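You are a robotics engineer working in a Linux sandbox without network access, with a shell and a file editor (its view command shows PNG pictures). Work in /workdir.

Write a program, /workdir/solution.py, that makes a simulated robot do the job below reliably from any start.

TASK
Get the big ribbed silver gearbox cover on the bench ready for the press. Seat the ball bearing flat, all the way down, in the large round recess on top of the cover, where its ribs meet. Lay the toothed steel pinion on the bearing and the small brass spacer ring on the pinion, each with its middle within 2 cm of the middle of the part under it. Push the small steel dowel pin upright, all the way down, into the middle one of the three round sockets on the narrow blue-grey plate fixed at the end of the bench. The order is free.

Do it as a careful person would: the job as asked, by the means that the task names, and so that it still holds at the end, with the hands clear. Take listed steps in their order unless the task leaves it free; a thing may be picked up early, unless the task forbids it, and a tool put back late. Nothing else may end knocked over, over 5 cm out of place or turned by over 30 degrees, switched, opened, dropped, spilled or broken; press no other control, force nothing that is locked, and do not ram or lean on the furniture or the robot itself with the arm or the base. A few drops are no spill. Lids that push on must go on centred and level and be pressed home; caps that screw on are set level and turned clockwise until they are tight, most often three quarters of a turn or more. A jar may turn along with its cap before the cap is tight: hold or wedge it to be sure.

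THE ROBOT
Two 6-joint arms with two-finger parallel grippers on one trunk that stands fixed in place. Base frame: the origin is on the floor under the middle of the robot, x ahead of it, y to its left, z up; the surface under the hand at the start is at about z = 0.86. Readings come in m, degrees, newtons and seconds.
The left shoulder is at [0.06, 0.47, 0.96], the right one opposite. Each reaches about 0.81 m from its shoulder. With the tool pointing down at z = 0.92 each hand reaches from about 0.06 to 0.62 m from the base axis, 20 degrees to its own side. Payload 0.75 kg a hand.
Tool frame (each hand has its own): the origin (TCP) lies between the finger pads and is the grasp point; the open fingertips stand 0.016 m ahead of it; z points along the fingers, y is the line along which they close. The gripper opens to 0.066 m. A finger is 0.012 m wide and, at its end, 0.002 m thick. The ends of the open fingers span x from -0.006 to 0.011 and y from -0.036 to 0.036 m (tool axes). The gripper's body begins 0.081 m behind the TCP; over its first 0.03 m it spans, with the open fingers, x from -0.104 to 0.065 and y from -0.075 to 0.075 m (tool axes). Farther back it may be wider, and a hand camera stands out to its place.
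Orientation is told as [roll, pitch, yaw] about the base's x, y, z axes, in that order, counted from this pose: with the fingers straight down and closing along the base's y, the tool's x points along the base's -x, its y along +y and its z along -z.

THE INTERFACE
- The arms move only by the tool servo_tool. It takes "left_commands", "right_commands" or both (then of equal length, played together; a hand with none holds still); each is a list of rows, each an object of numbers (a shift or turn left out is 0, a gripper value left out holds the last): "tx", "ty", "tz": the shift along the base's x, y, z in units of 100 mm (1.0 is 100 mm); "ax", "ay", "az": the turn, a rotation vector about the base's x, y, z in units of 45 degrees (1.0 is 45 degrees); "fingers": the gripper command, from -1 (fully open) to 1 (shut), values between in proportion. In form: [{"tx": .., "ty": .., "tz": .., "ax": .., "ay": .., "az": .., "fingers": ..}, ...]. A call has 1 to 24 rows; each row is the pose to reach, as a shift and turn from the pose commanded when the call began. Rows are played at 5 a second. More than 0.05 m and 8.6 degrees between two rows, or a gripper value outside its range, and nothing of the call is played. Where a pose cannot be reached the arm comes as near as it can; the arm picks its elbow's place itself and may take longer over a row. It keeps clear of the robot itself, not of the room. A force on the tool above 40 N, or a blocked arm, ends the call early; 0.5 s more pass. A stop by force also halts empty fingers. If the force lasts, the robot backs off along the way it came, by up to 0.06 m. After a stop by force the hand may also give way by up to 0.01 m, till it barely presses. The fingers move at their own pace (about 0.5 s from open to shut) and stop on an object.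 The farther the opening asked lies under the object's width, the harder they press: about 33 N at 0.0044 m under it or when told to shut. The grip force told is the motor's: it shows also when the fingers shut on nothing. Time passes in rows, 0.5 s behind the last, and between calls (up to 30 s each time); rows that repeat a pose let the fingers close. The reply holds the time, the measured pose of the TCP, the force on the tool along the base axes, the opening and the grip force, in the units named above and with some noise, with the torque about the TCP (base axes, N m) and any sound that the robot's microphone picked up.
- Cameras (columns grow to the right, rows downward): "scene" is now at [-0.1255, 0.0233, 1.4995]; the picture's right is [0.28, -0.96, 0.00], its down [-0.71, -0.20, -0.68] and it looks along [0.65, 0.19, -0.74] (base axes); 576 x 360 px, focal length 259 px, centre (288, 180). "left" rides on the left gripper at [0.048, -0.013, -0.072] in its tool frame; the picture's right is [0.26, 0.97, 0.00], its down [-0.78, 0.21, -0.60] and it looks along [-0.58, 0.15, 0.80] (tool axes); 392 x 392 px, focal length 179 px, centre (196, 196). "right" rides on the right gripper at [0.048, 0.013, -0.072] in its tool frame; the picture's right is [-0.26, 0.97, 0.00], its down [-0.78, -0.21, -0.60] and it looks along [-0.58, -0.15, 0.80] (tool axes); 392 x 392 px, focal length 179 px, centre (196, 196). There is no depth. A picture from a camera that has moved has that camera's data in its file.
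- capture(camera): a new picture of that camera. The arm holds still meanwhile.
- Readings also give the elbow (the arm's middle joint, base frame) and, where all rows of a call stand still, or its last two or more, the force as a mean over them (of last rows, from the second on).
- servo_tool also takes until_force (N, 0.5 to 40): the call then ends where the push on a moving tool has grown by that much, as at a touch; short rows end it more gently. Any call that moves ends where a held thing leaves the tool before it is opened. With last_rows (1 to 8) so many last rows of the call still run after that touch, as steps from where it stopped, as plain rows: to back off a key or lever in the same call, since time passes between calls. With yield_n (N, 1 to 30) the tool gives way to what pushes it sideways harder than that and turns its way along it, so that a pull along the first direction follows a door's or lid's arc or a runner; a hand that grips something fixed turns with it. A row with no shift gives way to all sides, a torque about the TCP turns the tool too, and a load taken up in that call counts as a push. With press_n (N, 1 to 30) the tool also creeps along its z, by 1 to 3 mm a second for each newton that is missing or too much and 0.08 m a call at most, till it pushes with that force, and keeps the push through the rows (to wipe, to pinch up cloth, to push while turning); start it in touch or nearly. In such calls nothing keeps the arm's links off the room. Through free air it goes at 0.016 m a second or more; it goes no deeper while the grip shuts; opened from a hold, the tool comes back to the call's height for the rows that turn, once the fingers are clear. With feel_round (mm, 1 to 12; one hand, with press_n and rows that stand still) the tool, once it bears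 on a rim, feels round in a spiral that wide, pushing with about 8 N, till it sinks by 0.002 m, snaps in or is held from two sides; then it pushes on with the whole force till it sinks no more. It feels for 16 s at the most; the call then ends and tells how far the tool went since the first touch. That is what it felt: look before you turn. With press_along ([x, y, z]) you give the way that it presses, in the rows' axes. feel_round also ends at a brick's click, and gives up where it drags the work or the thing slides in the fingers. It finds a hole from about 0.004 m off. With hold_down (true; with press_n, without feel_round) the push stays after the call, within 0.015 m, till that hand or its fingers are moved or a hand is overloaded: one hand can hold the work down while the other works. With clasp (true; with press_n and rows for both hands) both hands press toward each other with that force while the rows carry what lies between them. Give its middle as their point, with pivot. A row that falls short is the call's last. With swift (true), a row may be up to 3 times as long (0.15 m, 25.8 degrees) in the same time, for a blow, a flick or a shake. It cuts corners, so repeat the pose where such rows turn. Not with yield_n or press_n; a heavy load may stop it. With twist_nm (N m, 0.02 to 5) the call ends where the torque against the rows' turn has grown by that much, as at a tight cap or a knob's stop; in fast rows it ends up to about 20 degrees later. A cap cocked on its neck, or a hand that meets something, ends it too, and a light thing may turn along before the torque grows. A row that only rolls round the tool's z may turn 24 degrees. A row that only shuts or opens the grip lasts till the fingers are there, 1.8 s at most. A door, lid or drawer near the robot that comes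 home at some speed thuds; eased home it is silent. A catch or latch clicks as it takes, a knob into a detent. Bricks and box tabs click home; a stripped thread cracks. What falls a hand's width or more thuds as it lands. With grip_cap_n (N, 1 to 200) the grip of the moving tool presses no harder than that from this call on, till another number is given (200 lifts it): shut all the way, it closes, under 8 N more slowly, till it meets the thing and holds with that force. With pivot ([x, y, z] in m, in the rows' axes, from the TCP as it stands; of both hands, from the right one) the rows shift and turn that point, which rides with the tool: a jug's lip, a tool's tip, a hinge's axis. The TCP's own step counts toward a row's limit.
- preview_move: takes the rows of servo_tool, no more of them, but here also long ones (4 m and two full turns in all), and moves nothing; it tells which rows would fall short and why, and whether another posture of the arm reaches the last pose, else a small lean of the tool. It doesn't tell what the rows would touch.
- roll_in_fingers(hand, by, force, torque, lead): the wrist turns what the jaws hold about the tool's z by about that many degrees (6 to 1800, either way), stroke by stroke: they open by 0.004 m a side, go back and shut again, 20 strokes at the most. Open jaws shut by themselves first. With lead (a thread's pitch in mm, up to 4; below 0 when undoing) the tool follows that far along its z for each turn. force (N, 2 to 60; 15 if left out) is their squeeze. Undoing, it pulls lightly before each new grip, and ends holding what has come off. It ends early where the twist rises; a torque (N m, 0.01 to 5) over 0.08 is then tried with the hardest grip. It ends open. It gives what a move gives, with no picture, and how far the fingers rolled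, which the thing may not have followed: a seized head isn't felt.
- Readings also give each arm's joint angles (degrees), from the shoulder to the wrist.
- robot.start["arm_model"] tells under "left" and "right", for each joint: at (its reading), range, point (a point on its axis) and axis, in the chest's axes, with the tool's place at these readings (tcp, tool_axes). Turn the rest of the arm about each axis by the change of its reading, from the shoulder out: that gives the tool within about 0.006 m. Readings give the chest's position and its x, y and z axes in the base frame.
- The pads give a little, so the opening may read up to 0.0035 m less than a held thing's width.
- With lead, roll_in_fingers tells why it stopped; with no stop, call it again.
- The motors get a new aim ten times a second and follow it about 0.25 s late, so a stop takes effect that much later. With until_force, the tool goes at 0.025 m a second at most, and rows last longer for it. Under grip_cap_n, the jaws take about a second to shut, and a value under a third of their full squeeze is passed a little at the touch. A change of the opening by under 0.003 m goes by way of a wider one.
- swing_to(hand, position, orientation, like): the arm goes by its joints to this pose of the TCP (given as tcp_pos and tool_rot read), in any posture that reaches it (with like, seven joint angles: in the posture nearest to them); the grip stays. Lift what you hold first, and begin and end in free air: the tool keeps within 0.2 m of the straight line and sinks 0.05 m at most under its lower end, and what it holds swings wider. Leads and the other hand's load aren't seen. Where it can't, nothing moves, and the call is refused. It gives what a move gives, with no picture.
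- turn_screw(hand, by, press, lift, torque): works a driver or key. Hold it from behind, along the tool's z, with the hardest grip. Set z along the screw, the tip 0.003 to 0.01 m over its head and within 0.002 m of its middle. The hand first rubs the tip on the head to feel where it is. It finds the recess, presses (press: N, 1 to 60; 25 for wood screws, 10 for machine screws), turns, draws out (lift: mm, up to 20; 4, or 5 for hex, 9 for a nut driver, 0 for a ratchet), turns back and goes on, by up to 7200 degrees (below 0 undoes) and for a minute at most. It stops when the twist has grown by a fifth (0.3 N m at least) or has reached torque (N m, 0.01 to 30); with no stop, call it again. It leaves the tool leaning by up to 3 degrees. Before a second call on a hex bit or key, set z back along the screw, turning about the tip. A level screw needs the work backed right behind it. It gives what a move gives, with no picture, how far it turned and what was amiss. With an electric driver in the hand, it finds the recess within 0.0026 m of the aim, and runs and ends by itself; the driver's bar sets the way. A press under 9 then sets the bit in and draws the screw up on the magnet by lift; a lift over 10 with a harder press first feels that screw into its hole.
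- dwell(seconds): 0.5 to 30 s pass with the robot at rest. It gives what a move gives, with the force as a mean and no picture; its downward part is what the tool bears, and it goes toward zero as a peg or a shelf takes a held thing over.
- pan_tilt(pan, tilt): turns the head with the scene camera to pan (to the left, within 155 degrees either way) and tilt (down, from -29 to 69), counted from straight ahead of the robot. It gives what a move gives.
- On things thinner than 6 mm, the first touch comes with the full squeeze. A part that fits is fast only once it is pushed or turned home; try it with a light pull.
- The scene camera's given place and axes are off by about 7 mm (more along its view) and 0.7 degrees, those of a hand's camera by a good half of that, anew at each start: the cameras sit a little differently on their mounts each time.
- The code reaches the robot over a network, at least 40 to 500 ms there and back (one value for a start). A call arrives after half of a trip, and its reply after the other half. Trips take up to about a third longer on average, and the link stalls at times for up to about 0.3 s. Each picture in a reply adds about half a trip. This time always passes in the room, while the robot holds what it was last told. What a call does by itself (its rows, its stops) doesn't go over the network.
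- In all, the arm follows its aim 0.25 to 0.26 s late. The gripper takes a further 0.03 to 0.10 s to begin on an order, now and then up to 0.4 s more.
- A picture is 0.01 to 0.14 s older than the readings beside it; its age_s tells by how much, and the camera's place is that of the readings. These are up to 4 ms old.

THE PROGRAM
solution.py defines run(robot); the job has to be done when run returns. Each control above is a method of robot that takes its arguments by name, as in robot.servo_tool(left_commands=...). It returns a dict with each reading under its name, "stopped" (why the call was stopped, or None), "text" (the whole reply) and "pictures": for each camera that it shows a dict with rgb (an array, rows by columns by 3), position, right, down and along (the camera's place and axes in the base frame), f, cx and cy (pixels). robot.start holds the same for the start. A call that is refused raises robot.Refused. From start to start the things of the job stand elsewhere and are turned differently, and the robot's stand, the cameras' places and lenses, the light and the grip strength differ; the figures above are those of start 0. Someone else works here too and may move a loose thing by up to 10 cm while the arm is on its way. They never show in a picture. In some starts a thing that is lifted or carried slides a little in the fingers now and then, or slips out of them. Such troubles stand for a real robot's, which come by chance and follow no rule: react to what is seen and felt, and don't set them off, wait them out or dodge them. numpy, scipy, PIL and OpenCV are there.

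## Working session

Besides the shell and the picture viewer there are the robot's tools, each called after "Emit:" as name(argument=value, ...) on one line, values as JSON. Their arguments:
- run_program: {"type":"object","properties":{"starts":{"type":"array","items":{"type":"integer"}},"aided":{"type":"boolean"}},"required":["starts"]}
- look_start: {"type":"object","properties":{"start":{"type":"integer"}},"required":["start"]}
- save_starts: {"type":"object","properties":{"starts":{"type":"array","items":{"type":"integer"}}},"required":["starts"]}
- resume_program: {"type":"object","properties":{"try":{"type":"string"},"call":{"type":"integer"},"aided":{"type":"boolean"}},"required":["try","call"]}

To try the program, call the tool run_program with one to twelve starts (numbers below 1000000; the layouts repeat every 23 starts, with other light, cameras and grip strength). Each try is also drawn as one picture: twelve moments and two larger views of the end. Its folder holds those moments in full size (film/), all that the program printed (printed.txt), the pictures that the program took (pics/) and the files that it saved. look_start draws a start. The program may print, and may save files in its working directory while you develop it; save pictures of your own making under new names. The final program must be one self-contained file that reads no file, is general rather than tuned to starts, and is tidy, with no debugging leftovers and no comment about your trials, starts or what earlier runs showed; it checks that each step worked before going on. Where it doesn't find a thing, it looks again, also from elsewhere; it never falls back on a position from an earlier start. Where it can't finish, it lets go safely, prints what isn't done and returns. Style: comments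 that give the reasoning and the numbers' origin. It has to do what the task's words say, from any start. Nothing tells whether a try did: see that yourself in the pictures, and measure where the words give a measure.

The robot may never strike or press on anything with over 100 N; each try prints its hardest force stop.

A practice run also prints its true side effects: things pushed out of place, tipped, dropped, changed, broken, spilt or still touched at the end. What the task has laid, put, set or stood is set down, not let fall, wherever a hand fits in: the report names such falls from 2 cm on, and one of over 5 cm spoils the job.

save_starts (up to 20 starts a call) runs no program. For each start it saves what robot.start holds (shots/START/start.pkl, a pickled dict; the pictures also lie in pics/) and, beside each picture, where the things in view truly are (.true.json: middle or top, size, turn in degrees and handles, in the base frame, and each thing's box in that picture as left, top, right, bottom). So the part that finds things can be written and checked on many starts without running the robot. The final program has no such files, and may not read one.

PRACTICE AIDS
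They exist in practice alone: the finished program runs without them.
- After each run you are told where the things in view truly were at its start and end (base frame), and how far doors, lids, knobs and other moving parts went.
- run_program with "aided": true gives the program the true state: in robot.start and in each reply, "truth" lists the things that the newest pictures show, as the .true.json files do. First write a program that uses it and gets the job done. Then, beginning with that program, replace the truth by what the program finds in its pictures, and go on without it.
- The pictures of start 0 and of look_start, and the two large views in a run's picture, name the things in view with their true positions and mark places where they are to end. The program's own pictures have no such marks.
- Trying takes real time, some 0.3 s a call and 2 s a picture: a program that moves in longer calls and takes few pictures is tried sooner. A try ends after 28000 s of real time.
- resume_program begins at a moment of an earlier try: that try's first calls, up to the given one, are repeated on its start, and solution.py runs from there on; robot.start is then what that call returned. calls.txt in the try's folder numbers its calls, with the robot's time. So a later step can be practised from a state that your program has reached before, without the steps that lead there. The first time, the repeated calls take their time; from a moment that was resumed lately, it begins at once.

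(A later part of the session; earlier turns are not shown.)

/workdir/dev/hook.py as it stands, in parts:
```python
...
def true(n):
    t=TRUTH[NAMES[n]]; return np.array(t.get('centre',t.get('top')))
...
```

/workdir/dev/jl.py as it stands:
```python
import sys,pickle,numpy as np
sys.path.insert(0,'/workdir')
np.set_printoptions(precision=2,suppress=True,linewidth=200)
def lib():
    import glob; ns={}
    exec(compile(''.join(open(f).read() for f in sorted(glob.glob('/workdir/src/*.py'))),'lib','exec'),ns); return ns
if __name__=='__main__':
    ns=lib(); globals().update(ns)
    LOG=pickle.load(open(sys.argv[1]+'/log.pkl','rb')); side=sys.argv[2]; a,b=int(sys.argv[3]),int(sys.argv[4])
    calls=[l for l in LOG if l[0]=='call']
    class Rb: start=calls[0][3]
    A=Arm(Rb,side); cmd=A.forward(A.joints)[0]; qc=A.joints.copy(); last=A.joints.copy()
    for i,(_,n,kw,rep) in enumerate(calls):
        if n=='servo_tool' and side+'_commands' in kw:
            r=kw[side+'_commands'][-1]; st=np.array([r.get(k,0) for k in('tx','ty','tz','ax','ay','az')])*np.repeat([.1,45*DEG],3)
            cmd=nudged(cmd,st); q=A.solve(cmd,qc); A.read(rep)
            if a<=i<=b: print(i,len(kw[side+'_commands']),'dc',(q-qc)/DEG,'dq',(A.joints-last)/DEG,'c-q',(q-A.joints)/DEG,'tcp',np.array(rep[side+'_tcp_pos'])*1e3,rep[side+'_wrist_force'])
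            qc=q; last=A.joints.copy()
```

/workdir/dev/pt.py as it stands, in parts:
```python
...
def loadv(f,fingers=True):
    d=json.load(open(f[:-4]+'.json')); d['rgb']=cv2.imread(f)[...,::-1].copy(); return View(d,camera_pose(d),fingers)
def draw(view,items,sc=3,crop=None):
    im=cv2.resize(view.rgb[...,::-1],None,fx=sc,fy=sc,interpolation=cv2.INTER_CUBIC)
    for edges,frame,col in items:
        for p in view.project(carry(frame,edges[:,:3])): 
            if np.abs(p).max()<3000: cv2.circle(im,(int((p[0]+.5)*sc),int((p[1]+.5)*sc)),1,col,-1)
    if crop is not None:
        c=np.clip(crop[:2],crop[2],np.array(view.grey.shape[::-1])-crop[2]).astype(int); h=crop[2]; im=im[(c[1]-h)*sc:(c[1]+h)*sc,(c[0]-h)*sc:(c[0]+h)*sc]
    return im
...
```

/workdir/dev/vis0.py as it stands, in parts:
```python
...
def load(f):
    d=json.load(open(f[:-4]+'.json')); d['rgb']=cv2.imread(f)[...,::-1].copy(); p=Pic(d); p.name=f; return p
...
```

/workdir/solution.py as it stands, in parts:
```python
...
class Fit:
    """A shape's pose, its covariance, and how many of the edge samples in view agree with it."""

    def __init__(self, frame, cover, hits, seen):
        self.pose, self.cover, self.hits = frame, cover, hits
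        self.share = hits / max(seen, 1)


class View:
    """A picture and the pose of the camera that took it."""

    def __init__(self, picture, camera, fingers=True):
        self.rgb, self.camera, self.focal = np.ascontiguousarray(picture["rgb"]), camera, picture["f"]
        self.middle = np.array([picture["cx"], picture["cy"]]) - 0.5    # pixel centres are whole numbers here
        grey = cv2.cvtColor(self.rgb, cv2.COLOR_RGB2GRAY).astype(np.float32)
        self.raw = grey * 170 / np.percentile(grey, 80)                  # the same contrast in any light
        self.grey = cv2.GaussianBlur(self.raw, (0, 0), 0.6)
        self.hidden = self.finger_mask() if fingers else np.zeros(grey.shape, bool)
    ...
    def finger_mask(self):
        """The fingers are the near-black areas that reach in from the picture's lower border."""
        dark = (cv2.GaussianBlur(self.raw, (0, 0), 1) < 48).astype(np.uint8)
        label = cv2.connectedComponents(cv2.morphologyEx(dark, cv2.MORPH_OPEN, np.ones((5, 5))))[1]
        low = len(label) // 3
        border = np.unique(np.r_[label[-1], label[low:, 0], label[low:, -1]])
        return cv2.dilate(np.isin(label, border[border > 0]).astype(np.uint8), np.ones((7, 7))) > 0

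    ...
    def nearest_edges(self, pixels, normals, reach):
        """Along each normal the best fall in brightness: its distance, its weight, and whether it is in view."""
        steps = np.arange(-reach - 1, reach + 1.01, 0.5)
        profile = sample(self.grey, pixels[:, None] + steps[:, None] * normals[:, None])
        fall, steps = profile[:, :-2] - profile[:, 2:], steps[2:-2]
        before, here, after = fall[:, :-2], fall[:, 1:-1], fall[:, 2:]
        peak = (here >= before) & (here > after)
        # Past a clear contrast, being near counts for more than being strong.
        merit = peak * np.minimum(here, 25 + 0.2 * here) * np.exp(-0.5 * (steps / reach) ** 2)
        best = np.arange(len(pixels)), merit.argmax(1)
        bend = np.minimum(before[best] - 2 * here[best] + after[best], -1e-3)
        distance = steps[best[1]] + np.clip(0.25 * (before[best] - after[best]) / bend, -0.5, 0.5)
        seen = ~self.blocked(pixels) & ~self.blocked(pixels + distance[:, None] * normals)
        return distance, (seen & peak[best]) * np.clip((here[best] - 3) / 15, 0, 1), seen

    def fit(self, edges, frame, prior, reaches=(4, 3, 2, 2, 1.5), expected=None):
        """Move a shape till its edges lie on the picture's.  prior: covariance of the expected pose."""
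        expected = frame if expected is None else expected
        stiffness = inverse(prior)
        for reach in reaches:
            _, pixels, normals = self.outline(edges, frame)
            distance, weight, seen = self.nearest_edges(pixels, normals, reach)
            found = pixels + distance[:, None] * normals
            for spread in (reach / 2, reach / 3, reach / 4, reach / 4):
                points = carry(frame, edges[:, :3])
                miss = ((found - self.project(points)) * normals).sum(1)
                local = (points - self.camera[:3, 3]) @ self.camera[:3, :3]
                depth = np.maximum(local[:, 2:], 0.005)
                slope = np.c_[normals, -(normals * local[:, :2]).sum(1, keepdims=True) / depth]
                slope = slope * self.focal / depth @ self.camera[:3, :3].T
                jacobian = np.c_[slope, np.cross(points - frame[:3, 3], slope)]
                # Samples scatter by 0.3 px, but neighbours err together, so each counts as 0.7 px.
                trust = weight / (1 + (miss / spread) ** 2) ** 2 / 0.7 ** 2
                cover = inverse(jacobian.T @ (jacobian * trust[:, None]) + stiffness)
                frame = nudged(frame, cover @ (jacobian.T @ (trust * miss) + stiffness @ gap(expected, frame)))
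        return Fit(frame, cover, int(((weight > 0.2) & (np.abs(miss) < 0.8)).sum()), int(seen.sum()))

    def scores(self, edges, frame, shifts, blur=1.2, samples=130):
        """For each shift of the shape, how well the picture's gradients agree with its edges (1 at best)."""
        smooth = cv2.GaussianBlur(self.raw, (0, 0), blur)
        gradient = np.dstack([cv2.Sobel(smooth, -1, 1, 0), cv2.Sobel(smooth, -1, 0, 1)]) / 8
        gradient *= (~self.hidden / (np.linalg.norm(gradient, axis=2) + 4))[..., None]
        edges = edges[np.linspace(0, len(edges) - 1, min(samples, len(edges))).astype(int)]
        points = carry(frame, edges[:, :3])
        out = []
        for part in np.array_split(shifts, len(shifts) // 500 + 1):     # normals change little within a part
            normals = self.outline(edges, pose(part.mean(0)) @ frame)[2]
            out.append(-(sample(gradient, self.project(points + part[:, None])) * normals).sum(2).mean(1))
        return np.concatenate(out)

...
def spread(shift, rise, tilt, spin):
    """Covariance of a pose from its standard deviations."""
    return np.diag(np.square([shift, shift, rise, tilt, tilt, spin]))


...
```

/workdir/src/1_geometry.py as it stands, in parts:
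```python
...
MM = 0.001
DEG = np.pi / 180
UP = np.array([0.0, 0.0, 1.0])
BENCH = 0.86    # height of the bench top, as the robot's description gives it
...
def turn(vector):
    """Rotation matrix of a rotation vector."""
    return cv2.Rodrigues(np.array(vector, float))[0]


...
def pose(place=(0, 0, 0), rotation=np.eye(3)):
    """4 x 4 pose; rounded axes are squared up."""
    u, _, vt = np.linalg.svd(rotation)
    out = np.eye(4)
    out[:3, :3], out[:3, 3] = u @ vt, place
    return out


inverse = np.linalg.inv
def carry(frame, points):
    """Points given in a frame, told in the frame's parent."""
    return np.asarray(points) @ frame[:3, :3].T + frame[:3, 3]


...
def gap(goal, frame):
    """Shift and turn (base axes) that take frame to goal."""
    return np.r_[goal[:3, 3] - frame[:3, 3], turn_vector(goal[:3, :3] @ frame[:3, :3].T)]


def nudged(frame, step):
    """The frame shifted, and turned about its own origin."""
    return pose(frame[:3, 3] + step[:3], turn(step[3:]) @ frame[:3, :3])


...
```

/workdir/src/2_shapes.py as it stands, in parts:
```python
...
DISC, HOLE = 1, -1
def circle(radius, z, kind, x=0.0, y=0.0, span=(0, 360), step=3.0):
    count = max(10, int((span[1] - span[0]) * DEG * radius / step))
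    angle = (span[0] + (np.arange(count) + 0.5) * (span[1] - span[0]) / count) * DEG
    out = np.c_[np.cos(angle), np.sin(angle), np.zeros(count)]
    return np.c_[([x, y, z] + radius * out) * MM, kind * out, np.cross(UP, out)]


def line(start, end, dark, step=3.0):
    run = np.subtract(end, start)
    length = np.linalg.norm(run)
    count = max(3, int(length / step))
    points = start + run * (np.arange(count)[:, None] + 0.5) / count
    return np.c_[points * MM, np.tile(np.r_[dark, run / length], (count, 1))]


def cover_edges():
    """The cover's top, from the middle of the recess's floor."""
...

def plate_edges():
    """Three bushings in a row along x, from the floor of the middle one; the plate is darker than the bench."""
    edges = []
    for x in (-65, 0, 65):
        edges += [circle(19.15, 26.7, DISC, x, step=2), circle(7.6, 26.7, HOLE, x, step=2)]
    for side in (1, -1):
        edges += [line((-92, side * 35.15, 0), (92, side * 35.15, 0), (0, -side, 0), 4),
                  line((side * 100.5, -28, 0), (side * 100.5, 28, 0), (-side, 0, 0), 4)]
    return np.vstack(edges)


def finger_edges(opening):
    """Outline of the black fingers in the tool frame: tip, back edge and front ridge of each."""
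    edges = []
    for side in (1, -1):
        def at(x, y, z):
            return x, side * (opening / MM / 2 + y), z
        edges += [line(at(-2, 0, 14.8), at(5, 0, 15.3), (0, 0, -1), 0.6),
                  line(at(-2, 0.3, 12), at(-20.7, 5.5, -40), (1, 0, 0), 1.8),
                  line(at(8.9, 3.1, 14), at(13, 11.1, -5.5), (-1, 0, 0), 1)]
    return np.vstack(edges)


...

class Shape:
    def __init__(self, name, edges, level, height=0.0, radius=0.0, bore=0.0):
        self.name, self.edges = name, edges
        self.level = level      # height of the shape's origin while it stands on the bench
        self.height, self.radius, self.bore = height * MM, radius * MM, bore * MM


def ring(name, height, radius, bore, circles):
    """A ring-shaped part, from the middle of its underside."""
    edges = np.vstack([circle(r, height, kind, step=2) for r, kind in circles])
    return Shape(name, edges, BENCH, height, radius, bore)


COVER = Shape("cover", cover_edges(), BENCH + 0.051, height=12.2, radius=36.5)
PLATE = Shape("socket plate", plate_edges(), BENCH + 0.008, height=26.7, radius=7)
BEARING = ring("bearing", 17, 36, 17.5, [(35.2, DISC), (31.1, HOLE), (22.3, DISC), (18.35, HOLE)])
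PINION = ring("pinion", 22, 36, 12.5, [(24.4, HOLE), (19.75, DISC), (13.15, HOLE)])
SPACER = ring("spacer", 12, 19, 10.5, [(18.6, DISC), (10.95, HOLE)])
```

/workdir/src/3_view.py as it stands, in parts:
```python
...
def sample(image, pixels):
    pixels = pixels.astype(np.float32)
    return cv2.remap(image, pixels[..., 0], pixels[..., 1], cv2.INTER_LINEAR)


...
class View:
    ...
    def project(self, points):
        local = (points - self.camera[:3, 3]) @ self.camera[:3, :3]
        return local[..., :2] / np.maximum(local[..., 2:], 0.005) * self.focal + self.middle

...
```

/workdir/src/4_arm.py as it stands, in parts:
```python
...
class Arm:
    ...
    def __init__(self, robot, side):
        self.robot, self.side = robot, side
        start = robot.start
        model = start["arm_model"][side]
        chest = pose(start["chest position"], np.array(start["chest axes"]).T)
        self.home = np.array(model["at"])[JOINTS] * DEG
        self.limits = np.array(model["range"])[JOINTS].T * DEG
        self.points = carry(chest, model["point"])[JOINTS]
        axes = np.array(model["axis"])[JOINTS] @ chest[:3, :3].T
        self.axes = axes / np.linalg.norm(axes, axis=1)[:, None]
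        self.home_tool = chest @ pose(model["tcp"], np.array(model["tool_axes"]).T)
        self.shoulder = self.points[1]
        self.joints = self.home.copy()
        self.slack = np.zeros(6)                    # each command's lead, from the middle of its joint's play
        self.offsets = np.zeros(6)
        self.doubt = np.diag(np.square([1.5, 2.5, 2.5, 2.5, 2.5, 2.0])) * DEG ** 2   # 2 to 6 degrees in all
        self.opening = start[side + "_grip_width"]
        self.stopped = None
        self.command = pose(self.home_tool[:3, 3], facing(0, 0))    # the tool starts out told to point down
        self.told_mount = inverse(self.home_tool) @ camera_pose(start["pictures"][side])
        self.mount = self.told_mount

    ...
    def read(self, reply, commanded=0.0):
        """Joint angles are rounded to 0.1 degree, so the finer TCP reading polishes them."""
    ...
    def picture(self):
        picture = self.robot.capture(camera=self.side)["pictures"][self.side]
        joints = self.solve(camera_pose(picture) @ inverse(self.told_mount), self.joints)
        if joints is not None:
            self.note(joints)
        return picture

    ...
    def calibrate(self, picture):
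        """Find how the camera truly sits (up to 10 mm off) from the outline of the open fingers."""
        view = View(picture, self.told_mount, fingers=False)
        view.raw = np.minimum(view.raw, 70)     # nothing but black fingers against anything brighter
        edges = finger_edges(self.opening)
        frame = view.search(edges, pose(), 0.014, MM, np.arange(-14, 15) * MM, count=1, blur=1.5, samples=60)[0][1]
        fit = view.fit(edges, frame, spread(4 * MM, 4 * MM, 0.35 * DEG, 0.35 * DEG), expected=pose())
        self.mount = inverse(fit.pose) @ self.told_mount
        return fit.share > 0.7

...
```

Emit:
run_program(starts=[4,5,6,7,8,9,10,11,12,13,14,15], aided=true)

```text
start 4: the program ran to its end; ended at 9 s after 4 calls; force stops 0; side effects: none; picture: runs/014_start4/film.png
truly, at the start (base frame, m): ball bearing middle [0.338, 0.128, 0.868], turned -37.0 degrees; cover bearing seat top [0.57, 0.22, 0.911], turned -44.0 degrees; steel pinion middle [0.328, 0.323, 0.871], turned 11.0 degrees; twelve millimetre brass spacer middle [0.368, 0.006, 0.866], turned -16.0 degrees; dowel pin middle [0.445, -0.06, 0.866], turned -90.0 degrees; middle dowel socket top [0.63, -0.15, 0.868], turned -90.0 degrees; gearbox cover middle [0.575, 0.171, 0.895], turned -90.0 degrees; sponge middle [0.45, 0.55, 0.876]; upper bench drawer middle [0.439, 0.147, 0.713], slid to 0.0 (shut 0.0, open 0.38)
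truly, at the end (base frame, m): ball bearing middle [0.338, 0.128, 0.868], turned -37.0 degrees; cover bearing seat top [0.57, 0.22, 0.911], turned -44.0 degrees; steel pinion middle [0.328, 0.323, 0.871], turned 11.0 degrees; twelve millimetre brass spacer middle [0.368, 0.006, 0.866], turned -16.0 degrees; dowel pin middle [0.445, -0.06, 0.866], turned -90.0 degrees; middle dowel socket top [0.63, -0.15, 0.868], turned -90.0 degrees; sponge middle [0.45, 0.55, 0.876]
truly, parts that move: upper bench drawer slides from 0 (shut) to 380 (open) mm: 0 at the start, 0 to 0 on the way, 0 at the end

start 5: the program ran to its end; ended at 10 s after 4 calls; force stops 0; side effects: none; picture: runs/014_start5/film.png
truly, at the start (base frame, m): ball bearing middle [0.28, 0.171, 0.868], turned 82.0 degrees; cover bearing seat top [0.57, 0.22, 0.911], turned -44.0 degrees; steel pinion middle [0.322, 0.277, 0.871], turned -49.0 degrees; twelve millimetre brass spacer middle [0.318, -0.048, 0.866], turned 48.0 degrees; dowel pin middle [0.445, -0.06, 0.866], turned -90.0 degrees; middle dowel socket top [0.63, -0.15, 0.868], turned -90.0 degrees; gearbox cover middle [0.575, 0.171, 0.895], turned -90.0 degrees; upper bench drawer middle [0.439, 0.147, 0.713], slid to 0.0 (shut 0.0, open 0.38)
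truly, at the end (base frame, m): ball bearing middle [0.28, 0.171, 0.868], turned 82.0 degrees; cover bearing seat top [0.57, 0.22, 0.911], turned -44.0 degrees; steel pinion middle [0.322, 0.277, 0.871], turned -49.0 degrees; twelve millimetre brass spacer middle [0.318, -0.048, 0.866], turned 48.0 degrees; dowel pin middle [0.445, -0.06, 0.866], turned -90.0 degrees; middle dowel socket top [0.63, -0.15, 0.868], turned -90.0 degrees; sponge middle [0.45, 0.55, 0.876]
truly, parts that move: upper bench drawer slides from 0 (shut) to 380 (open) mm: 0 at the start, 0 to 0 on the way, 0 at the end

start 6: the program ran to its end; ended at 10 s after 4 calls; force stops 0; side effects: none; picture: runs/014_start6/film.png
truly, at the start (base frame, m): ball bearing middle [0.316, 0.148, 0.868], turned 57.0 degrees; cover bearing seat top [0.57, 0.22, 0.911], turned -44.0 degrees; steel pinion middle [0.356, 0.362, 0.871], turned -79.0 degrees; twelve millimetre brass spacer middle [0.273, 0.02, 0.866], turned -17.0 degrees; dowel pin middle [0.445, -0.06, 0.866], turned -90.0 degrees; middle dowel socket top [0.63, -0.15, 0.868], turned -90.0 degrees; gearbox cover middle [0.575, 0.171, 0.895], turned -90.0 degrees; sponge middle [0.45, 0.55, 0.876]; upper bench drawer middle [0.439, 0.147, 0.713], slid to 0.0 (shut 0.0, open 0.38)
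truly, at the end (base frame, m): ball bearing middle [0.316, 0.148, 0.868], turned 57.0 degrees; cover bearing seat top [0.57, 0.22, 0.911], turned -44.0 degrees; steel pinion middle [0.356, 0.362, 0.871], turned -79.0 degrees; twelve millimetre brass spacer middle [0.273, 0.02, 0.866], turned -17.0 degrees; dowel pin middle [0.445, -0.06, 0.866], turned -90.0 degrees; middle dowel socket top [0.63, -0.15, 0.868], turned -90.0 degrees; sponge middle [0.45, 0.55, 0.876]
truly, parts that move: upper bench drawer slides from 0 (shut) to 380 (open) mm: 0 at the start, 0 to 0 on the way, 0 at the end

start 7: the program ran to its end; ended at 10 s after 4 calls; force stops 0; side effects: none; picture: runs/014_start7/film.png
truly, at the start (base frame, m): ball bearing middle [0.291, 0.13, 0.868], turned -8.0 degrees; cover bearing seat top [0.52, 0.17, 0.911], turned -44.0 degrees; steel pinion middle [0.274, 0.264, 0.871], turned 34.0 degrees; twelve millimetre brass spacer middle [0.246, -0.074, 0.866], turned 150.0 degrees; dowel pin middle [0.395, -0.11, 0.866], turned -90.0 degrees; middle dowel socket top [0.58, -0.2, 0.868], turned -90.0 degrees; gearbox cover middle [0.525, 0.121, 0.895], turned -90.0 degrees; upper bench drawer middle [0.389, 0.097, 0.713], slid to 0.0 (shut 0.0, open 0.38)
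truly, at the end (base frame, m): ball bearing middle [0.291, 0.13, 0.868], turned -8.0 degrees; cover bearing seat top [0.52, 0.17, 0.911], turned -44.0 degrees; steel pinion middle [0.274, 0.264, 0.871], turned 34.0 degrees; twelve millimetre brass spacer middle [0.246, -0.074, 0.866], turned 150.0 degrees; dowel pin middle [0.395, -0.11, 0.866], turned -90.0 degrees; middle dowel socket top [0.58, -0.2, 0.868], turned -90.0 degrees; sponge middle [0.4, 0.5, 0.876]; gauge plunger middle [0.7, 0.53, 1.006], slid to -0.0 (shut 0.0, open 0.035)
truly, parts that move: upper bench drawer slides from 0 (shut) to 380 (open) mm: 0 at the start, 0 to 0 on the way, 0 at the end; gauge plunger slides from 0 (shut) to 35 (open) mm: -0 at the start, -0 to -0 on the way, -0 at the end

start 8: the program ran to its end; ended at 10 s after 4 calls; force stops 0; side effects: none; picture: runs/014_start8/film.png
truly, at the start (base frame, m): ball bearing middle [0.299, 0.178, 0.868], turned 143.0 degrees; cover bearing seat top [0.57, 0.22, 0.911], turned -44.0 degrees; steel pinion middle [0.347, 0.41, 0.871], turned 114.0 degrees; twelve millimetre brass spacer middle [0.375, 0.004, 0.866], turned -122.0 degrees; dowel pin middle [0.445, -0.06, 0.866], turned -90.0 degrees; middle dowel socket top [0.63, -0.15, 0.868], turned -90.0 degrees; gearbox cover middle [0.575, 0.171, 0.895], turned -90.0 degrees; upper bench drawer middle [0.439, 0.147, 0.713], slid to 0.0 (shut 0.0, open 0.38)
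truly, at the end (base frame, m): ball bearing middle [0.299, 0.178, 0.868], turned 143.0 degrees; cover bearing seat top [0.57, 0.22, 0.911], turned -44.0 degrees; steel pinion middle [0.347, 0.41, 0.871], turned 114.0 degrees; twelve millimetre brass spacer middle [0.375, 0.004, 0.866], turned -122.0 degrees; dowel pin middle [0.445, -0.06, 0.866], turned -90.0 degrees; middle dowel socket top [0.63, -0.15, 0.868], turned -90.0 degrees; sponge middle [0.45, 0.55, 0.876]
truly, parts that move: upper bench drawer slides from 0 (shut) to 380 (open) mm: 0 at the start, 0 to 0 on the way, 0 at the end

start 9: the program ran to its end; ended at 12 s after 4 calls; force stops 0; side effects: none; picture: runs/014_start9/film.png
truly, at the start (base frame, m): ball bearing middle [0.281, 0.204, 0.868], turned -1.0 degrees; cover bearing seat top [0.57, 0.22, 0.911], turned -44.0 degrees; steel pinion middle [0.313, 0.389, 0.871], turned 14.0 degrees; twelve millimetre brass spacer middle [0.352, -0.087, 0.866], turned -42.0 degrees; dowel pin middle [0.445, -0.06, 0.866], turned -90.0 degrees; middle dowel socket top [0.63, -0.15, 0.868], turned -90.0 degrees; gearbox cover middle [0.575, 0.171, 0.895], turned -90.0 degrees; upper bench drawer middle [0.439, 0.147, 0.713], slid to 0.0 (shut 0.0, open 0.38)
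truly, at the end (base frame, m): ball bearing middle [0.281, 0.204, 0.868], turned -1.0 degrees; cover bearing seat top [0.57, 0.22, 0.911], turned -44.0 degrees; steel pinion middle [0.313, 0.389, 0.871], turned 14.0 degrees; twelve millimetre brass spacer middle [0.352, -0.087, 0.866], turned -42.0 degrees; dowel pin middle [0.445, -0.06, 0.866], turned -90.0 degrees; middle dowel socket top [0.63, -0.15, 0.868], turned -90.0 degrees; sponge middle [0.45, 0.55, 0.876]
truly, parts that move: upper bench drawer slides from 0 (shut) to 380 (open) mm: 0 at the start, 0 to 0 on the way, 0 at the end

start 10: the program ran to its end; ended at 12 s after 4 calls; force stops 0; side effects: none; picture: runs/014_start10/film.png
truly, at the start (base frame, m): ball bearing middle [0.316, 0.198, 0.868], turned -166.0 degrees; cover bearing seat top [0.57, 0.22, 0.911], turned -44.0 degrees; steel pinion middle [0.367, 0.335, 0.871], turned -177.0 degrees; twelve millimetre brass spacer middle [0.305, -0.027, 0.866], turned -22.0 degrees; dowel pin middle [0.445, -0.06, 0.866], turned -90.0 degrees; middle dowel socket top [0.63, -0.15, 0.868], turned -90.0 degrees; gearbox cover middle [0.575, 0.171, 0.895], turned -90.0 degrees; upper bench drawer middle [0.439, 0.147, 0.713], slid to 0.0 (shut 0.0, open 0.38); sponge middle [0.45, 0.55, 0.876]
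truly, at the end (base frame, m): ball bearing middle [0.316, 0.198, 0.868], turned -166.0 degrees; cover bearing seat top [0.57, 0.22, 0.911], turned -44.0 degrees; steel pinion middle [0.367, 0.335, 0.871], turned -177.0 degrees; twelve millimetre brass spacer middle [0.305, -0.027, 0.866], turned -22.0 degrees; dowel pin middle [0.445, -0.06, 0.866], turned -90.0 degrees; middle dowel socket top [0.63, -0.15, 0.868], turned -90.0 degrees; sponge middle [0.45, 0.55, 0.876]
truly, parts that move: upper bench drawer slides from 0 (shut) to 380 (open) mm: 0 at the start, 0 to 0 on the way, 0 at the end

start 11: the program ran to its end; ended at 10 s after 4 calls; force stops 0; side effects: none; picture: runs/014_start11/film.png
truly, at the start (base frame, m): ball bearing middle [0.363, 0.16, 0.868], turned -86.0 degrees; cover bearing seat top [0.57, 0.22, 0.911], turned -44.0 degrees; steel pinion middle [0.333, 0.374, 0.871], turned 71.0 degrees; twelve millimetre brass spacer middle [0.271, 0.057, 0.866], turned 18.0 degrees; dowel pin middle [0.445, -0.06, 0.866], turned -90.0 degrees; middle dowel socket top [0.63, -0.15, 0.868], turned -90.0 degrees; gearbox cover middle [0.575, 0.171, 0.895], turned -90.0 degrees; sponge middle [0.45, 0.55, 0.876]; upper bench drawer middle [0.439, 0.147, 0.713], slid to 0.0 (shut 0.0, open 0.38)
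truly, at the end (base frame, m): ball bearing middle [0.363, 0.16, 0.868], turned -86.0 degrees; cover bearing seat top [0.57, 0.22, 0.911], turned -44.0 degrees; steel pinion middle [0.333, 0.374, 0.871], turned 71.0 degrees; twelve millimetre brass spacer middle [0.271, 0.057, 0.866], turned 18.0 degrees; dowel pin middle [0.445, -0.06, 0.866], turned -90.0 degrees; middle dowel socket top [0.63, -0.15, 0.868], turned -90.0 degrees; sponge middle [0.45, 0.55, 0.876]
truly, parts that move: upper bench drawer slides from 0 (shut) to 380 (open) mm: 0 at the start, 0 to 0 on the way, 0 at the end

start 12: the program ran to its end; ended at 11 s after 4 calls; force stops 0; side effects: none; picture: runs/014_start12/film.png
truly, at the start (base frame, m): ball bearing middle [0.308, 0.162, 0.868], turned 56.0 degrees; cover bearing seat top [0.57, 0.22, 0.911], turned -44.0 degrees; steel pinion middle [0.318, 0.404, 0.871], turned -134.0 degrees; twelve millimetre brass spacer middle [0.321, 0.066, 0.866], turned 10.0 degrees; dowel pin middle [0.445, -0.06, 0.866], turned -90.0 degrees; middle dowel socket top [0.63, -0.15, 0.868], turned -90.0 degrees; gearbox cover middle [0.575, 0.171, 0.895], turned -90.0 degrees
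truly, at the end (base frame, m): ball bearing middle [0.308, 0.162, 0.868], turned 56.0 degrees; cover bearing seat top [0.57, 0.22, 0.911], turned -44.0 degrees; steel pinion middle [0.318, 0.404, 0.871], turned -134.0 degrees; twelve millimetre brass spacer middle [0.321, 0.066, 0.866], turned 10.0 degrees; dowel pin middle [0.445, -0.06, 0.866], turned -90.0 degrees; middle dowel socket top [0.63, -0.15, 0.868], turned -90.0 degrees; sponge middle [0.45, 0.55, 0.876]

start 13: the program ran to its end; ended at 10 s after 4 calls; force stops 0; side effects: none; picture: runs/014_start13/film.png
truly, at the start (base frame, m): ball bearing middle [0.306, 0.073, 0.868], turned 153.0 degrees; cover bearing seat top [0.52, 0.17, 0.911], turned -44.0 degrees; steel pinion middle [0.271, 0.233, 0.871], turned 123.0 degrees; twelve millimetre brass spacer middle [0.215, 0.087, 0.866], turned 90.0 degrees; dowel pin middle [0.395, -0.11, 0.866], turned -90.0 degrees; middle dowel socket top [0.58, -0.2, 0.868], turned -90.0 degrees; gearbox cover middle [0.525, 0.121, 0.895], turned -90.0 degrees; sponge middle [0.4, 0.5, 0.876]; upper bench drawer middle [0.389, 0.097, 0.713], slid to 0.0 (shut 0.0, open 0.38)
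truly, at the end (base frame, m): ball bearing middle [0.306, 0.073, 0.868], turned 153.0 degrees; cover bearing seat top [0.52, 0.17, 0.911], turned -44.0 degrees; steel pinion middle [0.271, 0.233, 0.871], turned 123.0 degrees; twelve millimetre brass spacer middle [0.215, 0.087, 0.866], turned 90.0 degrees; dowel pin middle [0.395, -0.11, 0.866], turned -90.0 degrees; middle dowel socket top [0.58, -0.2, 0.868], turned -90.0 degrees; sponge middle [0.4, 0.5, 0.876]; gauge plunger middle [0.7, 0.53, 1.006], slid to -0.0 (shut 0.0, open 0.035)
truly, parts that move: upper bench drawer slides from 0 (shut) to 380 (open) mm: 0 at the start, 0 to 0 on the way, 0 at the end; gauge plunger slides from 0 (shut) to 35 (open) mm: -0 at the start, -0 to -0 on the way, -0 at the end

start 14: the program ran to its end; ended at 10 s after 4 calls; force stops 0; side effects: none; picture: runs/014_start14/film.png
truly, at the start (base frame, m): ball bearing middle [0.316, 0.212, 0.868], turned 164.0 degrees; cover bearing seat top [0.57, 0.22, 0.911], turned -44.0 degrees; steel pinion middle [0.345, 0.326, 0.871], turned -91.0 degrees; twelve millimetre brass spacer middle [0.283, 0.068, 0.866], turned 163.0 degrees; dowel pin middle [0.445, -0.06, 0.866], turned -90.0 degrees; middle dowel socket top [0.63, -0.15, 0.868], turned -90.0 degrees; gearbox cover middle [0.575, 0.171, 0.895], turned -90.0 degrees
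truly, at the end (base frame, m): ball bearing middle [0.316, 0.212, 0.868], turned 164.0 degrees; cover bearing seat top [0.57, 0.22, 0.911], turned -44.0 degrees; steel pinion middle [0.345, 0.326, 0.871], turned -91.0 degrees; twelve millimetre brass spacer middle [0.283, 0.068, 0.866], turned 163.0 degrees; dowel pin middle [0.445, -0.06, 0.866], turned -90.0 degrees; middle dowel socket top [0.63, -0.15, 0.868], turned -90.0 degrees; sponge middle [0.45, 0.55, 0.876]

start 15: the program ran to its end; ended at 10 s after 4 calls; force stops 0; side effects: none; picture: runs/014_start15/film.png
truly, at the start (base frame, m): ball bearing middle [0.336, 0.08, 0.868], turned 111.0 degrees; cover bearing seat top [0.57, 0.22, 0.911], turned -44.0 degrees; steel pinion middle [0.318, 0.411, 0.871], turned 57.0 degrees; twelve millimetre brass spacer middle [0.341, -0.034, 0.866], turned -150.0 degrees; dowel pin middle [0.445, -0.06, 0.866], turned -90.0 degrees; middle dowel socket top [0.63, -0.15, 0.868], turned -90.0 degrees; gearbox cover middle [0.575, 0.171, 0.895], turned -90.0 degrees; sponge middle [0.45, 0.55, 0.876]; upper bench drawer middle [0.439, 0.147, 0.713], slid to 0.0 (shut 0.0, open 0.38)
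truly, at the end (base frame, m): ball bearing middle [0.336, 0.08, 0.868], turned 111.0 degrees; cover bearing seat top [0.57, 0.22, 0.911], turned -44.0 degrees; steel pinion middle [0.318, 0.411, 0.871], turned 57.0 degrees; twelve millimetre brass spacer middle [0.341, -0.034, 0.866], turned -150.0 degrees; dowel pin middle [0.445, -0.06, 0.866], turned -90.0 degrees; middle dowel socket top [0.63, -0.15, 0.868], turned -90.0 degrees; sponge middle [0.45, 0.55, 0.876]
truly, parts that move: upper bench drawer slides from 0 (shut) to 380 (open) mm: 0 at the start, 0 to 0 on the way, 0 at the end
```

```bash
cd /workdir
cat > dev/sc.py <<'E'
from pt import *
NAMES=dict(cover='cover bearing seat',bearing='ball bearing',pinion='steel pinion',spacer='twelve millimetre brass spacer',pin='dowel pin',plate='middle dowel socket')
def scenes(pat='runs/0[01][64]_start*'):
    for r in sorted(glob.glob(pat)):
        if '004_' in r: continue
        f=sorted(glob.glob(r+'/pics/*scene.png'))[-1]; n=r.split('start')[1]
        tj=json.load(open(glob.glob('shots/%s/pics/*scene.true.json'%n)[0])); tj=tj if isinstance(tj,list) else tj['things']
        T={t['name']:np.array(t.get('centre',t.get('top'))) for t in tj}
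        yield n,loadv(f,False),{k:T[v] for k,v in NAMES.items()}
if __name__=='__main__':
    rows=[]
    for n,v,T in scenes():
        a=(np.arange(120)-60)*MM; X,Y=np.meshgrid(-a,-a,indexing='ij'); col=[]
        for k in ('bearing','pinion','spacer','pin'):
            col.append(sample(v.rgb[...,::-1].copy(),v.project(np.stack([X,Y,0*X],-1)+T[k]+.008*UP)))
        rows.append(np.vstack(col))
    cv2.imwrite('v/a.png',np.hstack(rows))
E
python3 dev/sc.py
```

```text
(no output)
```

View /workdir/v/a.png

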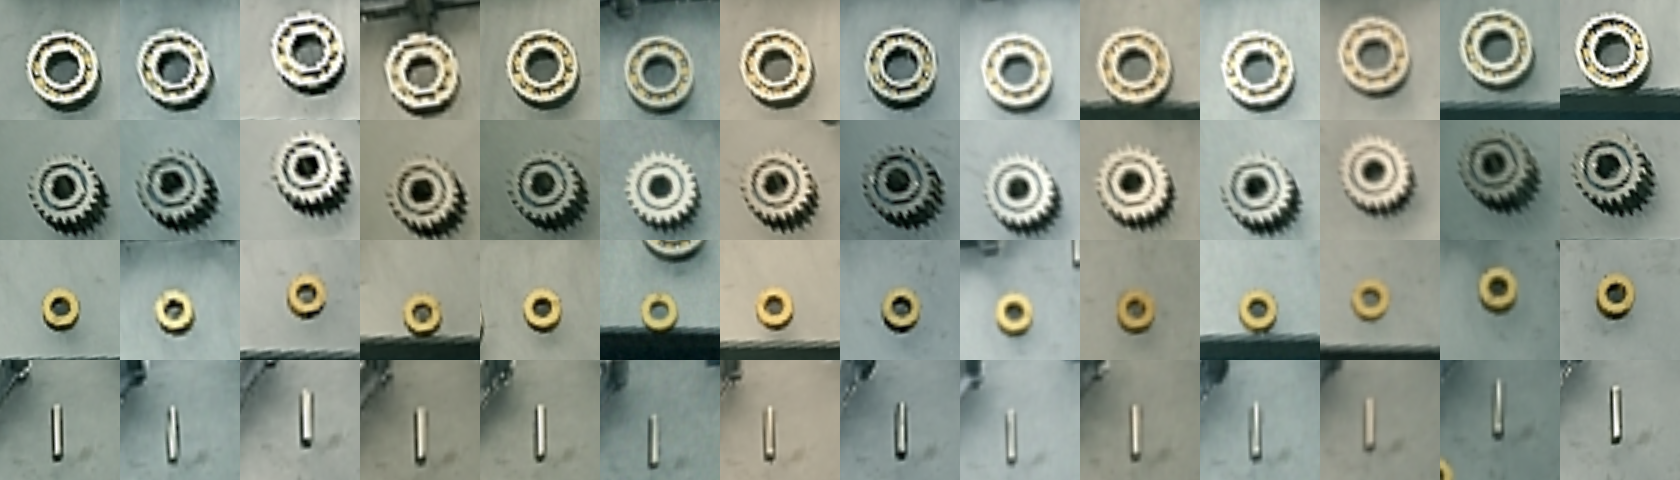

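```bash
cd /workdir; python3 - <<'E'
s=open('src/2_shapes.py').read()
a=s.index('def plate_edges'); b=s.index('def finger_edges')
s=s[:a]+'''def plate_edges(eye):
    """Three bushings in a row along x, from the floor of the middle one; the plate is darker than the bench."""
    edges = []
    for x in (-65, 0, 65):
        edges += [circle(19.05, 22.3, DISC, x, step=2), circle(8.05, 22.3, HOLE, x, step=2)]
    for side in (1, -1):
        # A side that faces the eye shows down to the bench, any other to the foot of its bevel.
        zx, zy = np.where(side * eye[:2] / MM > [100, 35], -7.7, -2.7)
        edges += [line((side * 100, -28, zx), (side * 100, 28, zx), (-side, 0, 0), 4),
                  line((-92, side * 34.9, zy), (92, side * 34.9, zy), (0, -side, 0), 4)]
    return np.vstack(edges)


'''+s[b:]
a=s.index('class Shape:')
s=s[:a]+'''class Shape:
    def __init__(self, name, edges, level=BENCH, height=0.0, radius=0.0, bore=0.0, layer="grey"):
        self.name, self.layer = name, layer
        self.edges = edges if callable(edges) else lambda eye: edges
        self.level = level      # height of the shape's origin while it stands on the bench
        self.height, self.radius, self.bore = height * MM, radius * MM, bore * MM


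def ring(name, height, radius, bore, circles, layer="grey"):
    """A ring-shaped part, from the middle of its underside."""
    edges = np.vstack([circle(r, height, kind, step=2) for r, kind in circles])
    return Shape(name, edges, BENCH, height, radius, bore, layer)


COVER = Shape("cover", cover_edges(), BENCH + 0.051, height=12.2)       # height: the recess's depth
PLATE = Shape("socket plate", plate_edges, BENCH + 0.008, height=22.3)  # height: the socket's depth
PIN = Shape("pin", pin_edges, BENCH + 0.006, height=50, radius=6)
BEARING = ring("bearing", 17, 36, 17.5, [(35.2, DISC), (31.1, HOLE), (22.3, DISC), (18.35, HOLE)])
PINION = ring("pinion", 22, 36, 12.5, [(24.4, HOLE), (19.75, DISC), (13.15, HOLE)])
SPACER = ring("spacer", 12, 19, 10.5, [(18.6, DISC), (10.95, HOLE)], layer="brass")


'''
open('src/2_shapes.py','w').write(s)
E
cat > src/3_view.py <<'E'
# ------------------------------------------------------------------ vision

def sample(image, pixels):
    pixels = pixels.astype(np.float32)
    return cv2.remap(image, pixels[..., 0], pixels[..., 1], cv2.INTER_LINEAR)


def camera_pose(picture):
    return pose(picture["position"], np.array([picture[k] for k in ("right", "down", "along")]).T)


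def spread(shift, rise, tilt, spin):
    """Covariance of a pose from its standard deviations."""
    return np.diag(np.square([shift, shift, rise, tilt, tilt, spin]))


def lattice(half, step, rises=(0.0,)):
    """Shifts that fill a square or rectangle, ordered in tiles of 5 cm."""
    sides = [np.arange(-(h // step), h // step + 1) * step for h in np.broadcast_to(half, 2)]
    shifts = np.stack(np.meshgrid(*sides, rises), -1).reshape(-1, 3)
    return shifts[np.lexsort(np.floor(shifts[:, :2].T / 0.05))]


class Fit:
    """A shape's pose, its covariance, and how many of the edge samples in view agree with it."""

    def __init__(self, frame, cover, hits, seen):
        self.pose, self.cover, self.hits = frame, cover, hits
        self.share = hits / max(seen, 1)


class View:
    """A picture and the pose of the camera that took it."""

    def __init__(self, picture, camera, fingers=True):
        self.camera, self.focal = camera, picture["f"]
        self.middle = np.array([picture["cx"], picture["cy"]]) - 0.5    # pixel centres are whole numbers here
        # Bench and cover are grey and fill most of a picture: balanced on them, any light gives the same colours.
        rgb = picture["rgb"].astype(np.float32)
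        light = rgb.sum(2)
        rgb *= 170 / np.median(rgb[light >= np.percentile(light, 60)], 0)
        red, green, blue = np.moveaxis(rgb, 2, 0)
        self.layers = {"grey": 0.3 * red + 0.59 * green + 0.11 * blue, "brass": 0.7 * red + 0.3 * green - blue}
        self.hidden = self.finger_mask() if fingers else np.zeros(light.shape, bool)
        self.hidden[:3] = self.hidden[-3:] = self.hidden[:, :3] = self.hidden[:, -3:] = True
        self.gradients = {}

    def finger_mask(self):
        """The fingers are the near-black areas that reach in from the picture's lower border."""
        dark = (cv2.GaussianBlur(self.layers["grey"], (0, 0), 1) < 48).astype(np.uint8)
        label = cv2.connectedComponents(cv2.morphologyEx(dark, cv2.MORPH_OPEN, np.ones((5, 5))))[1]
        low = len(label) // 3
        border = np.unique(np.r_[label[-1], label[low:, 0], label[low:, -1]])
        return cv2.dilate(np.isin(label, border[border > 0]).astype(np.uint8), np.ones((7, 7))) > 0

    def hide(self, points):
        """Leave what the hull of some points covers out of later fits."""
        pixels = np.clip(self.project(points), -2000, 2000).astype(np.int32)
        self.hidden |= cv2.fillConvexPoly(np.zeros(self.hidden.shape, np.uint8), cv2.convexHull(pixels), 1) > 0
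        self.gradients = {}

    def project(self, points):
        local = (points - self.camera[:3, 3]) @ self.camera[:3, :3]
        return local[..., :2] / np.maximum(local[..., 2:], 0.005) * self.focal + self.middle

    def blocked(self, pixels):
        column, row = np.clip(np.round(pixels), 0, np.array(self.hidden.shape[::-1]) - 1).astype(int).T
        return self.hidden[row, column]

    def edges(self, shape, frame):
        return shape.edges((self.camera[:3, 3] - frame[:3, 3]) @ frame[:3, :3])

    def outline(self, edges, frame):
        """The edge samples in the picture, and the picture's normals towards their dark sides."""
        points = carry(frame, edges[:, :3])
        pixels = self.project(points)
        dark, along = (self.project(points + 1e-4 * edges[:, k:k + 3] @ frame[:3, :3].T) - pixels for k in (3, 6))
        normals = np.c_[-along[:, 1], along[:, 0]]
        normals *= (np.sign((normals * dark).sum(1)) / (np.linalg.norm(normals, axis=1) + 1e-12))[:, None]
        return pixels, normals

    def nearest_edges(self, image, pixels, normals, reach):
        """Along each normal the best fall in brightness: its distance, its weight, and whether it is in view."""
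        steps = np.arange(-reach - 1, reach + 1.01, 0.5)
        profile = sample(image, pixels[:, None] + steps[:, None] * normals[:, None])
        fall, steps = profile[:, :-2] - profile[:, 2:], steps[2:-2]
        before, here, after = fall[:, :-2], fall[:, 1:-1], fall[:, 2:]
        peak = (here >= before) & (here > after)
        # Past a clear contrast, being near counts for more than being strong.
        merit = peak * np.minimum(here, 25 + 0.2 * here) * np.exp(-0.5 * (steps / reach) ** 2)
        best = np.arange(len(pixels)), merit.argmax(1)
        bend = np.minimum(before[best] - 2 * here[best] + after[best], -1e-3)
        distance = steps[best[1]] + np.clip(0.25 * (before[best] - after[best]) / bend, -0.5, 0.5)
        seen = ~self.blocked(pixels) & ~self.blocked(pixels + distance[:, None] * normals)
        return distance, (seen & peak[best]) * np.clip((here[best] - 3) / 15, 0, 1), seen

    def fit(self, shape, frame, prior, reaches=(4, 3, 2, 2, 1.5), expected=None):
        """Move a shape till its edges lie on the picture's.  prior: covariance of the expected pose."""
        expected = frame if expected is None else expected
        image = cv2.GaussianBlur(self.layers[shape.layer], (0, 0), 0.6)
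        stiffness = inverse(prior)
        for reach in reaches:
            edges = self.edges(shape, frame)
            pixels, normals = self.outline(edges, frame)
            distance, weight, seen = self.nearest_edges(image, pixels, normals, reach)
            found = pixels + distance[:, None] * normals
            for width in (reach / 2, reach / 3, reach / 4, reach / 4):
                points = carry(frame, edges[:, :3])
                miss = ((found - self.project(points)) * normals).sum(1)
                local = (points - self.camera[:3, 3]) @ self.camera[:3, :3]
                depth = np.maximum(local[:, 2:], 0.005)
                slope = np.c_[normals, -(normals * local[:, :2]).sum(1, keepdims=True) / depth]
                slope = slope * self.focal / depth @ self.camera[:3, :3].T
                jacobian = np.c_[slope, np.cross(points - frame[:3, 3], slope)]
                # Samples scatter by 0.3 px, but neighbours err together, so each counts as 0.7 px.
                trust = weight / (1 + (miss / width) ** 2) ** 2 / 0.7 ** 2
                cover = inverse(jacobian.T @ (jacobian * trust[:, None]) + stiffness)
                frame = nudged(frame, cover @ (jacobian.T @ (trust * miss) + stiffness @ gap(expected, frame)))
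        return Fit(frame, cover, int(((weight > 0.2) & (np.abs(miss) < 0.8)).sum()), int(seen.sum()))

    def scores(self, shape, frame, shifts, blur, samples):
        """For each shift of the shape, how well the picture's gradients agree with its edges (1 at best)."""
        if (shape.layer, blur) not in self.gradients:
            smooth = cv2.GaussianBlur(self.layers[shape.layer], (0, 0), blur)
            gradient = np.dstack([cv2.Sobel(smooth, -1, 1, 0), cv2.Sobel(smooth, -1, 0, 1)]) / 8
            gradient *= (~self.hidden / (np.linalg.norm(gradient, axis=2) + 4))[..., None]
            self.gradients[shape.layer, blur] = gradient
        out = []
        for part in np.array_split(shifts, len(shifts) // 600 + 1):     # the outline changes little within a part
            middle = pose(part.mean(0)) @ frame
            edges = self.edges(shape, middle)
            edges = edges[np.linspace(0, len(edges) - 1, min(samples, len(edges))).astype(int)]
            pixels = self.project(carry(frame, edges[:, :3]) + part[:, None])
            agreement = sample(self.gradients[shape.layer, blur], pixels) * self.outline(edges, middle)[1]
            out.append(-agreement.sum(2).mean(1))
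        return np.concatenate(out)

    def search(self, shape, frames, shifts, count=3, apart=0.006, blur=1.2, samples=100):
        """The best few poses of a shape among all shifts of all frames, with their scores."""
        table = np.array([self.scores(shape, frame, shifts, blur, samples) for frame in frames])
        scores, best = table.max(0), []
        for _ in range(count):
            at = scores.argmax()
            best.append((scores[at], pose(shifts[at]) @ frames[table[:, at].argmax()]))
            scores[np.linalg.norm(shifts[:, :2] - shifts[at, :2], axis=1) < apart] = -1
        return best


E
python3 - <<'E'
s=open('/workdir/src/4_arm.py').read()
a=s.index('        view.raw = np.minimum'); b=s.index('        self.mount = inverse(fit.pose)')
s=s[:a]+'''        view.layers["grey"] = np.minimum(view.layers["grey"], 70)   # black fingers against anything brighter
        fingers = Shape("fingers", finger_edges(self.opening))
        shifts = lattice(0.0141, MM, np.arange(-14, 15) * MM)
        frame = view.search(fingers, [pose()], shifts, count=1, blur=1.5, samples=60)[0][1]
        fit = view.fit(fingers, frame, spread(4 * MM, 4 * MM, 0.35 * DEG, 0.35 * DEG), expected=pose())
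'''+s[b:]
open('/workdir/src/4_arm.py','w').write(s)
s=open('/workdir/dev/pt.py').read()
s=s[:s.index("if __name__")].replace("return View(d,camera_pose(d),fingers)","v=View(d,camera_pose(d),fingers); v.rgb=d['rgb']; return v").replace("view.grey.shape","view.hidden.shape")
open('/workdir/dev/pt.py','w').write(s)
E
cat > dev/sv.py <<'E'
from sc import *
STRIPE=Shape('s',np.vstack([line((-22,s*y,0),(22,s*y,0),(0,s*k,0),4) for s in(1,-1) for y,k in((3,1),(8.5,-1))]),BENCH+.009)
for n,v,T in scenes():
    out=n.rjust(2); t0=time.time()
    for k,sh,yaws,step in (('cover',COVER,[0],3),('plate',PLATE,[0],3),('bearing',BEARING,[0],2),('pinion',PINION,[0],2),('spacer',SPACER,[0],3),('pin',STRIPE,range(0,180,15),2)):
        fr=[pose([.45,.15,sh.level],turn(y*DEG*UP)) for y in yaws]
        b=v.search(sh,fr,lattice((.3,.5),step*MM),count=8,apart=.03,blur=.6,samples=60)
        d=[np.linalg.norm(f[:2,3]-T[k][:2]) for s,f in b]; i=next((i for i in range(8) if d[i]<.025),None)
        out+=' | %s %s %.2f/%.2f'%(k[:5],i,b[i][0] if i is not None else 0,b[1 if i==0 else 0][0])
    print(out,'%.1f'%(time.time()-t0))
E
python3 dev/sv.py
```

```text
 1 | cover 0 0.59/0.22 | plate 0 0.85/0.59 | beari 0 0.75/0.25 | pinio 0 0.77/0.40 | space 0 0.85/0.27 | pin 0 0.79/0.62 6.4
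 3 | cover 0 0.48/0.18 | plate 0 0.85/0.58 | beari 0 0.64/0.20 | pinio 0 0.71/0.39 | space 0 0.80/0.42 | pin 0 0.72/0.49 6.9
10 | cover 0 0.50/0.20 | plate 0 0.82/0.58 | beari 0 0.60/0.18 | pinio 0 0.63/0.39 | space 0 0.82/0.31 | pin 0 0.64/0.49 5.9
11 | cover 0 0.52/0.18 | plate 0 0.80/0.58 | beari 0 0.57/0.21 | pinio 0 0.68/0.37 | space 0 0.74/0.41 | pin 0 0.63/0.52 5.9
12 | cover 0 0.60/0.21 | plate 0 0.86/0.61 | beari 0 0.74/0.24 | pinio 0 0.79/0.44 | space 0 0.78/0.31 | pin 0 0.83/0.60 5.9
13 | cover 0 0.52/0.21 | plate 0 0.82/0.52 | beari 0 0.70/0.22 | pinio 0 0.81/0.27 | space 0 0.80/0.44 | pin 0 0.75/0.60 6.9
14 | cover 0 0.48/0.20 | plate 0 0.83/0.55 | beari 0 0.67/0.23 | pinio 0 0.79/0.37 | space 0 0.72/0.36 | pin 0 0.70/0.61 6.7
15 | cover 0 0.56/0.17 | plate 0 0.82/0.61 | beari 0 0.69/0.17 | pinio 0 0.75/0.42 | space 0 0.84/0.33 | pin 0 0.76/0.54 7.0
 4 | cover 0 0.49/0.20 | plate 0 0.84/0.53 | beari 0 0.69/0.24 | pinio 0 0.80/0.34 | space 0 0.79/0.37 | pin 0 0.67/0.51 7.2
 5 | cover 0 0.45/0.18 | plate 0 0.82/0.58 | beari 0 0.67/0.17 | pinio 0 0.74/0.37 | space 0 0.74/0.27 | pin 0 0.65/0.44 7.3
 6 | cover 0 0.54/0.20 | plate 0 0.82/0.59 | beari 0 0.67/0.20 | pinio 0 0.70/0.43 | space 0 0.78/0.33 | pin 0 0.72/0.48 7.3
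 7 | cover 0 0.43/0.17 | plate 0 0.76/0.52 | beari 0 0.62/0.18 | pinio 0 0.75/0.37 | space 0 0.75/0.29 | pin 0 0.66/0.42 7.2
 8 | cover 0 0.50/0.17 | plate 0 0.75/0.58 | beari 0 0.71/0.19 | pinio 0 0.63/0.39 | space 0 0.81/0.31 | pin 0 0.61/0.47 7.1
 9 | cover 0 0.42/0.21 | plate 0 0.75/0.58 | beari 0 0.76/0.19 | pinio 0 0.79/0.45 | space 0 0.82/0.34 | pin 0 0.79/0.60 7.9
```

```bash
cd /workdir
cat > dev/cv.py <<'E'
from sc import *
n,v,T=[s for s in scenes() if s[0]=='12'][0]
fr=v.search(COVER,[pose([.57,.22,COVER.level])],lattice(.03,MM),blur=.6,count=1)[0][1]; f=v.fit(COVER,fr,spread(.01,.01,DEG,3*DEG),(2,1.5,1.5)); print(f.share,f.pose[:3,3])
ims=[]
for z in (-11.6,):
    a=np.arange(-200,200,.4); b=np.arange(-300,200,.4); X,Y=np.meshgrid(-a,-b[::-1]*-1,indexing='ij'); Y=np.tile(b[::-1],(len(a),1))
    im=cv2.remap(v.rgb[...,::-1].copy(),*np.moveaxis(v.project(carry(f.pose,np.stack([X,Y,0*X+z],-1)*MM)).astype(np.float32),2,0),cv2.INTER_CUBIC)
    px=lambda x,y:(int((199.6-y)/.4),int((200-x)/.4))
    for x in range(-200,201,50):
        for y in range(-300,201,50): cv2.circle(im,px(x,y),2,(0,0,255),-1)
        cv2.putText(im,str(x),(0,px(x,0)[1]),0,.5,(0,255,255))
    for y in range(-300,201,50): cv2.putText(im,str(y),(px(0,y)[0],15),0,.5,(0,255,255))
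    ims.append(im)
cv2.imwrite('v/a.png',ims[0])
E
python3 dev/cv.py
```

```text
0.9140546006066734 [0.57 0.22 0.91]
```

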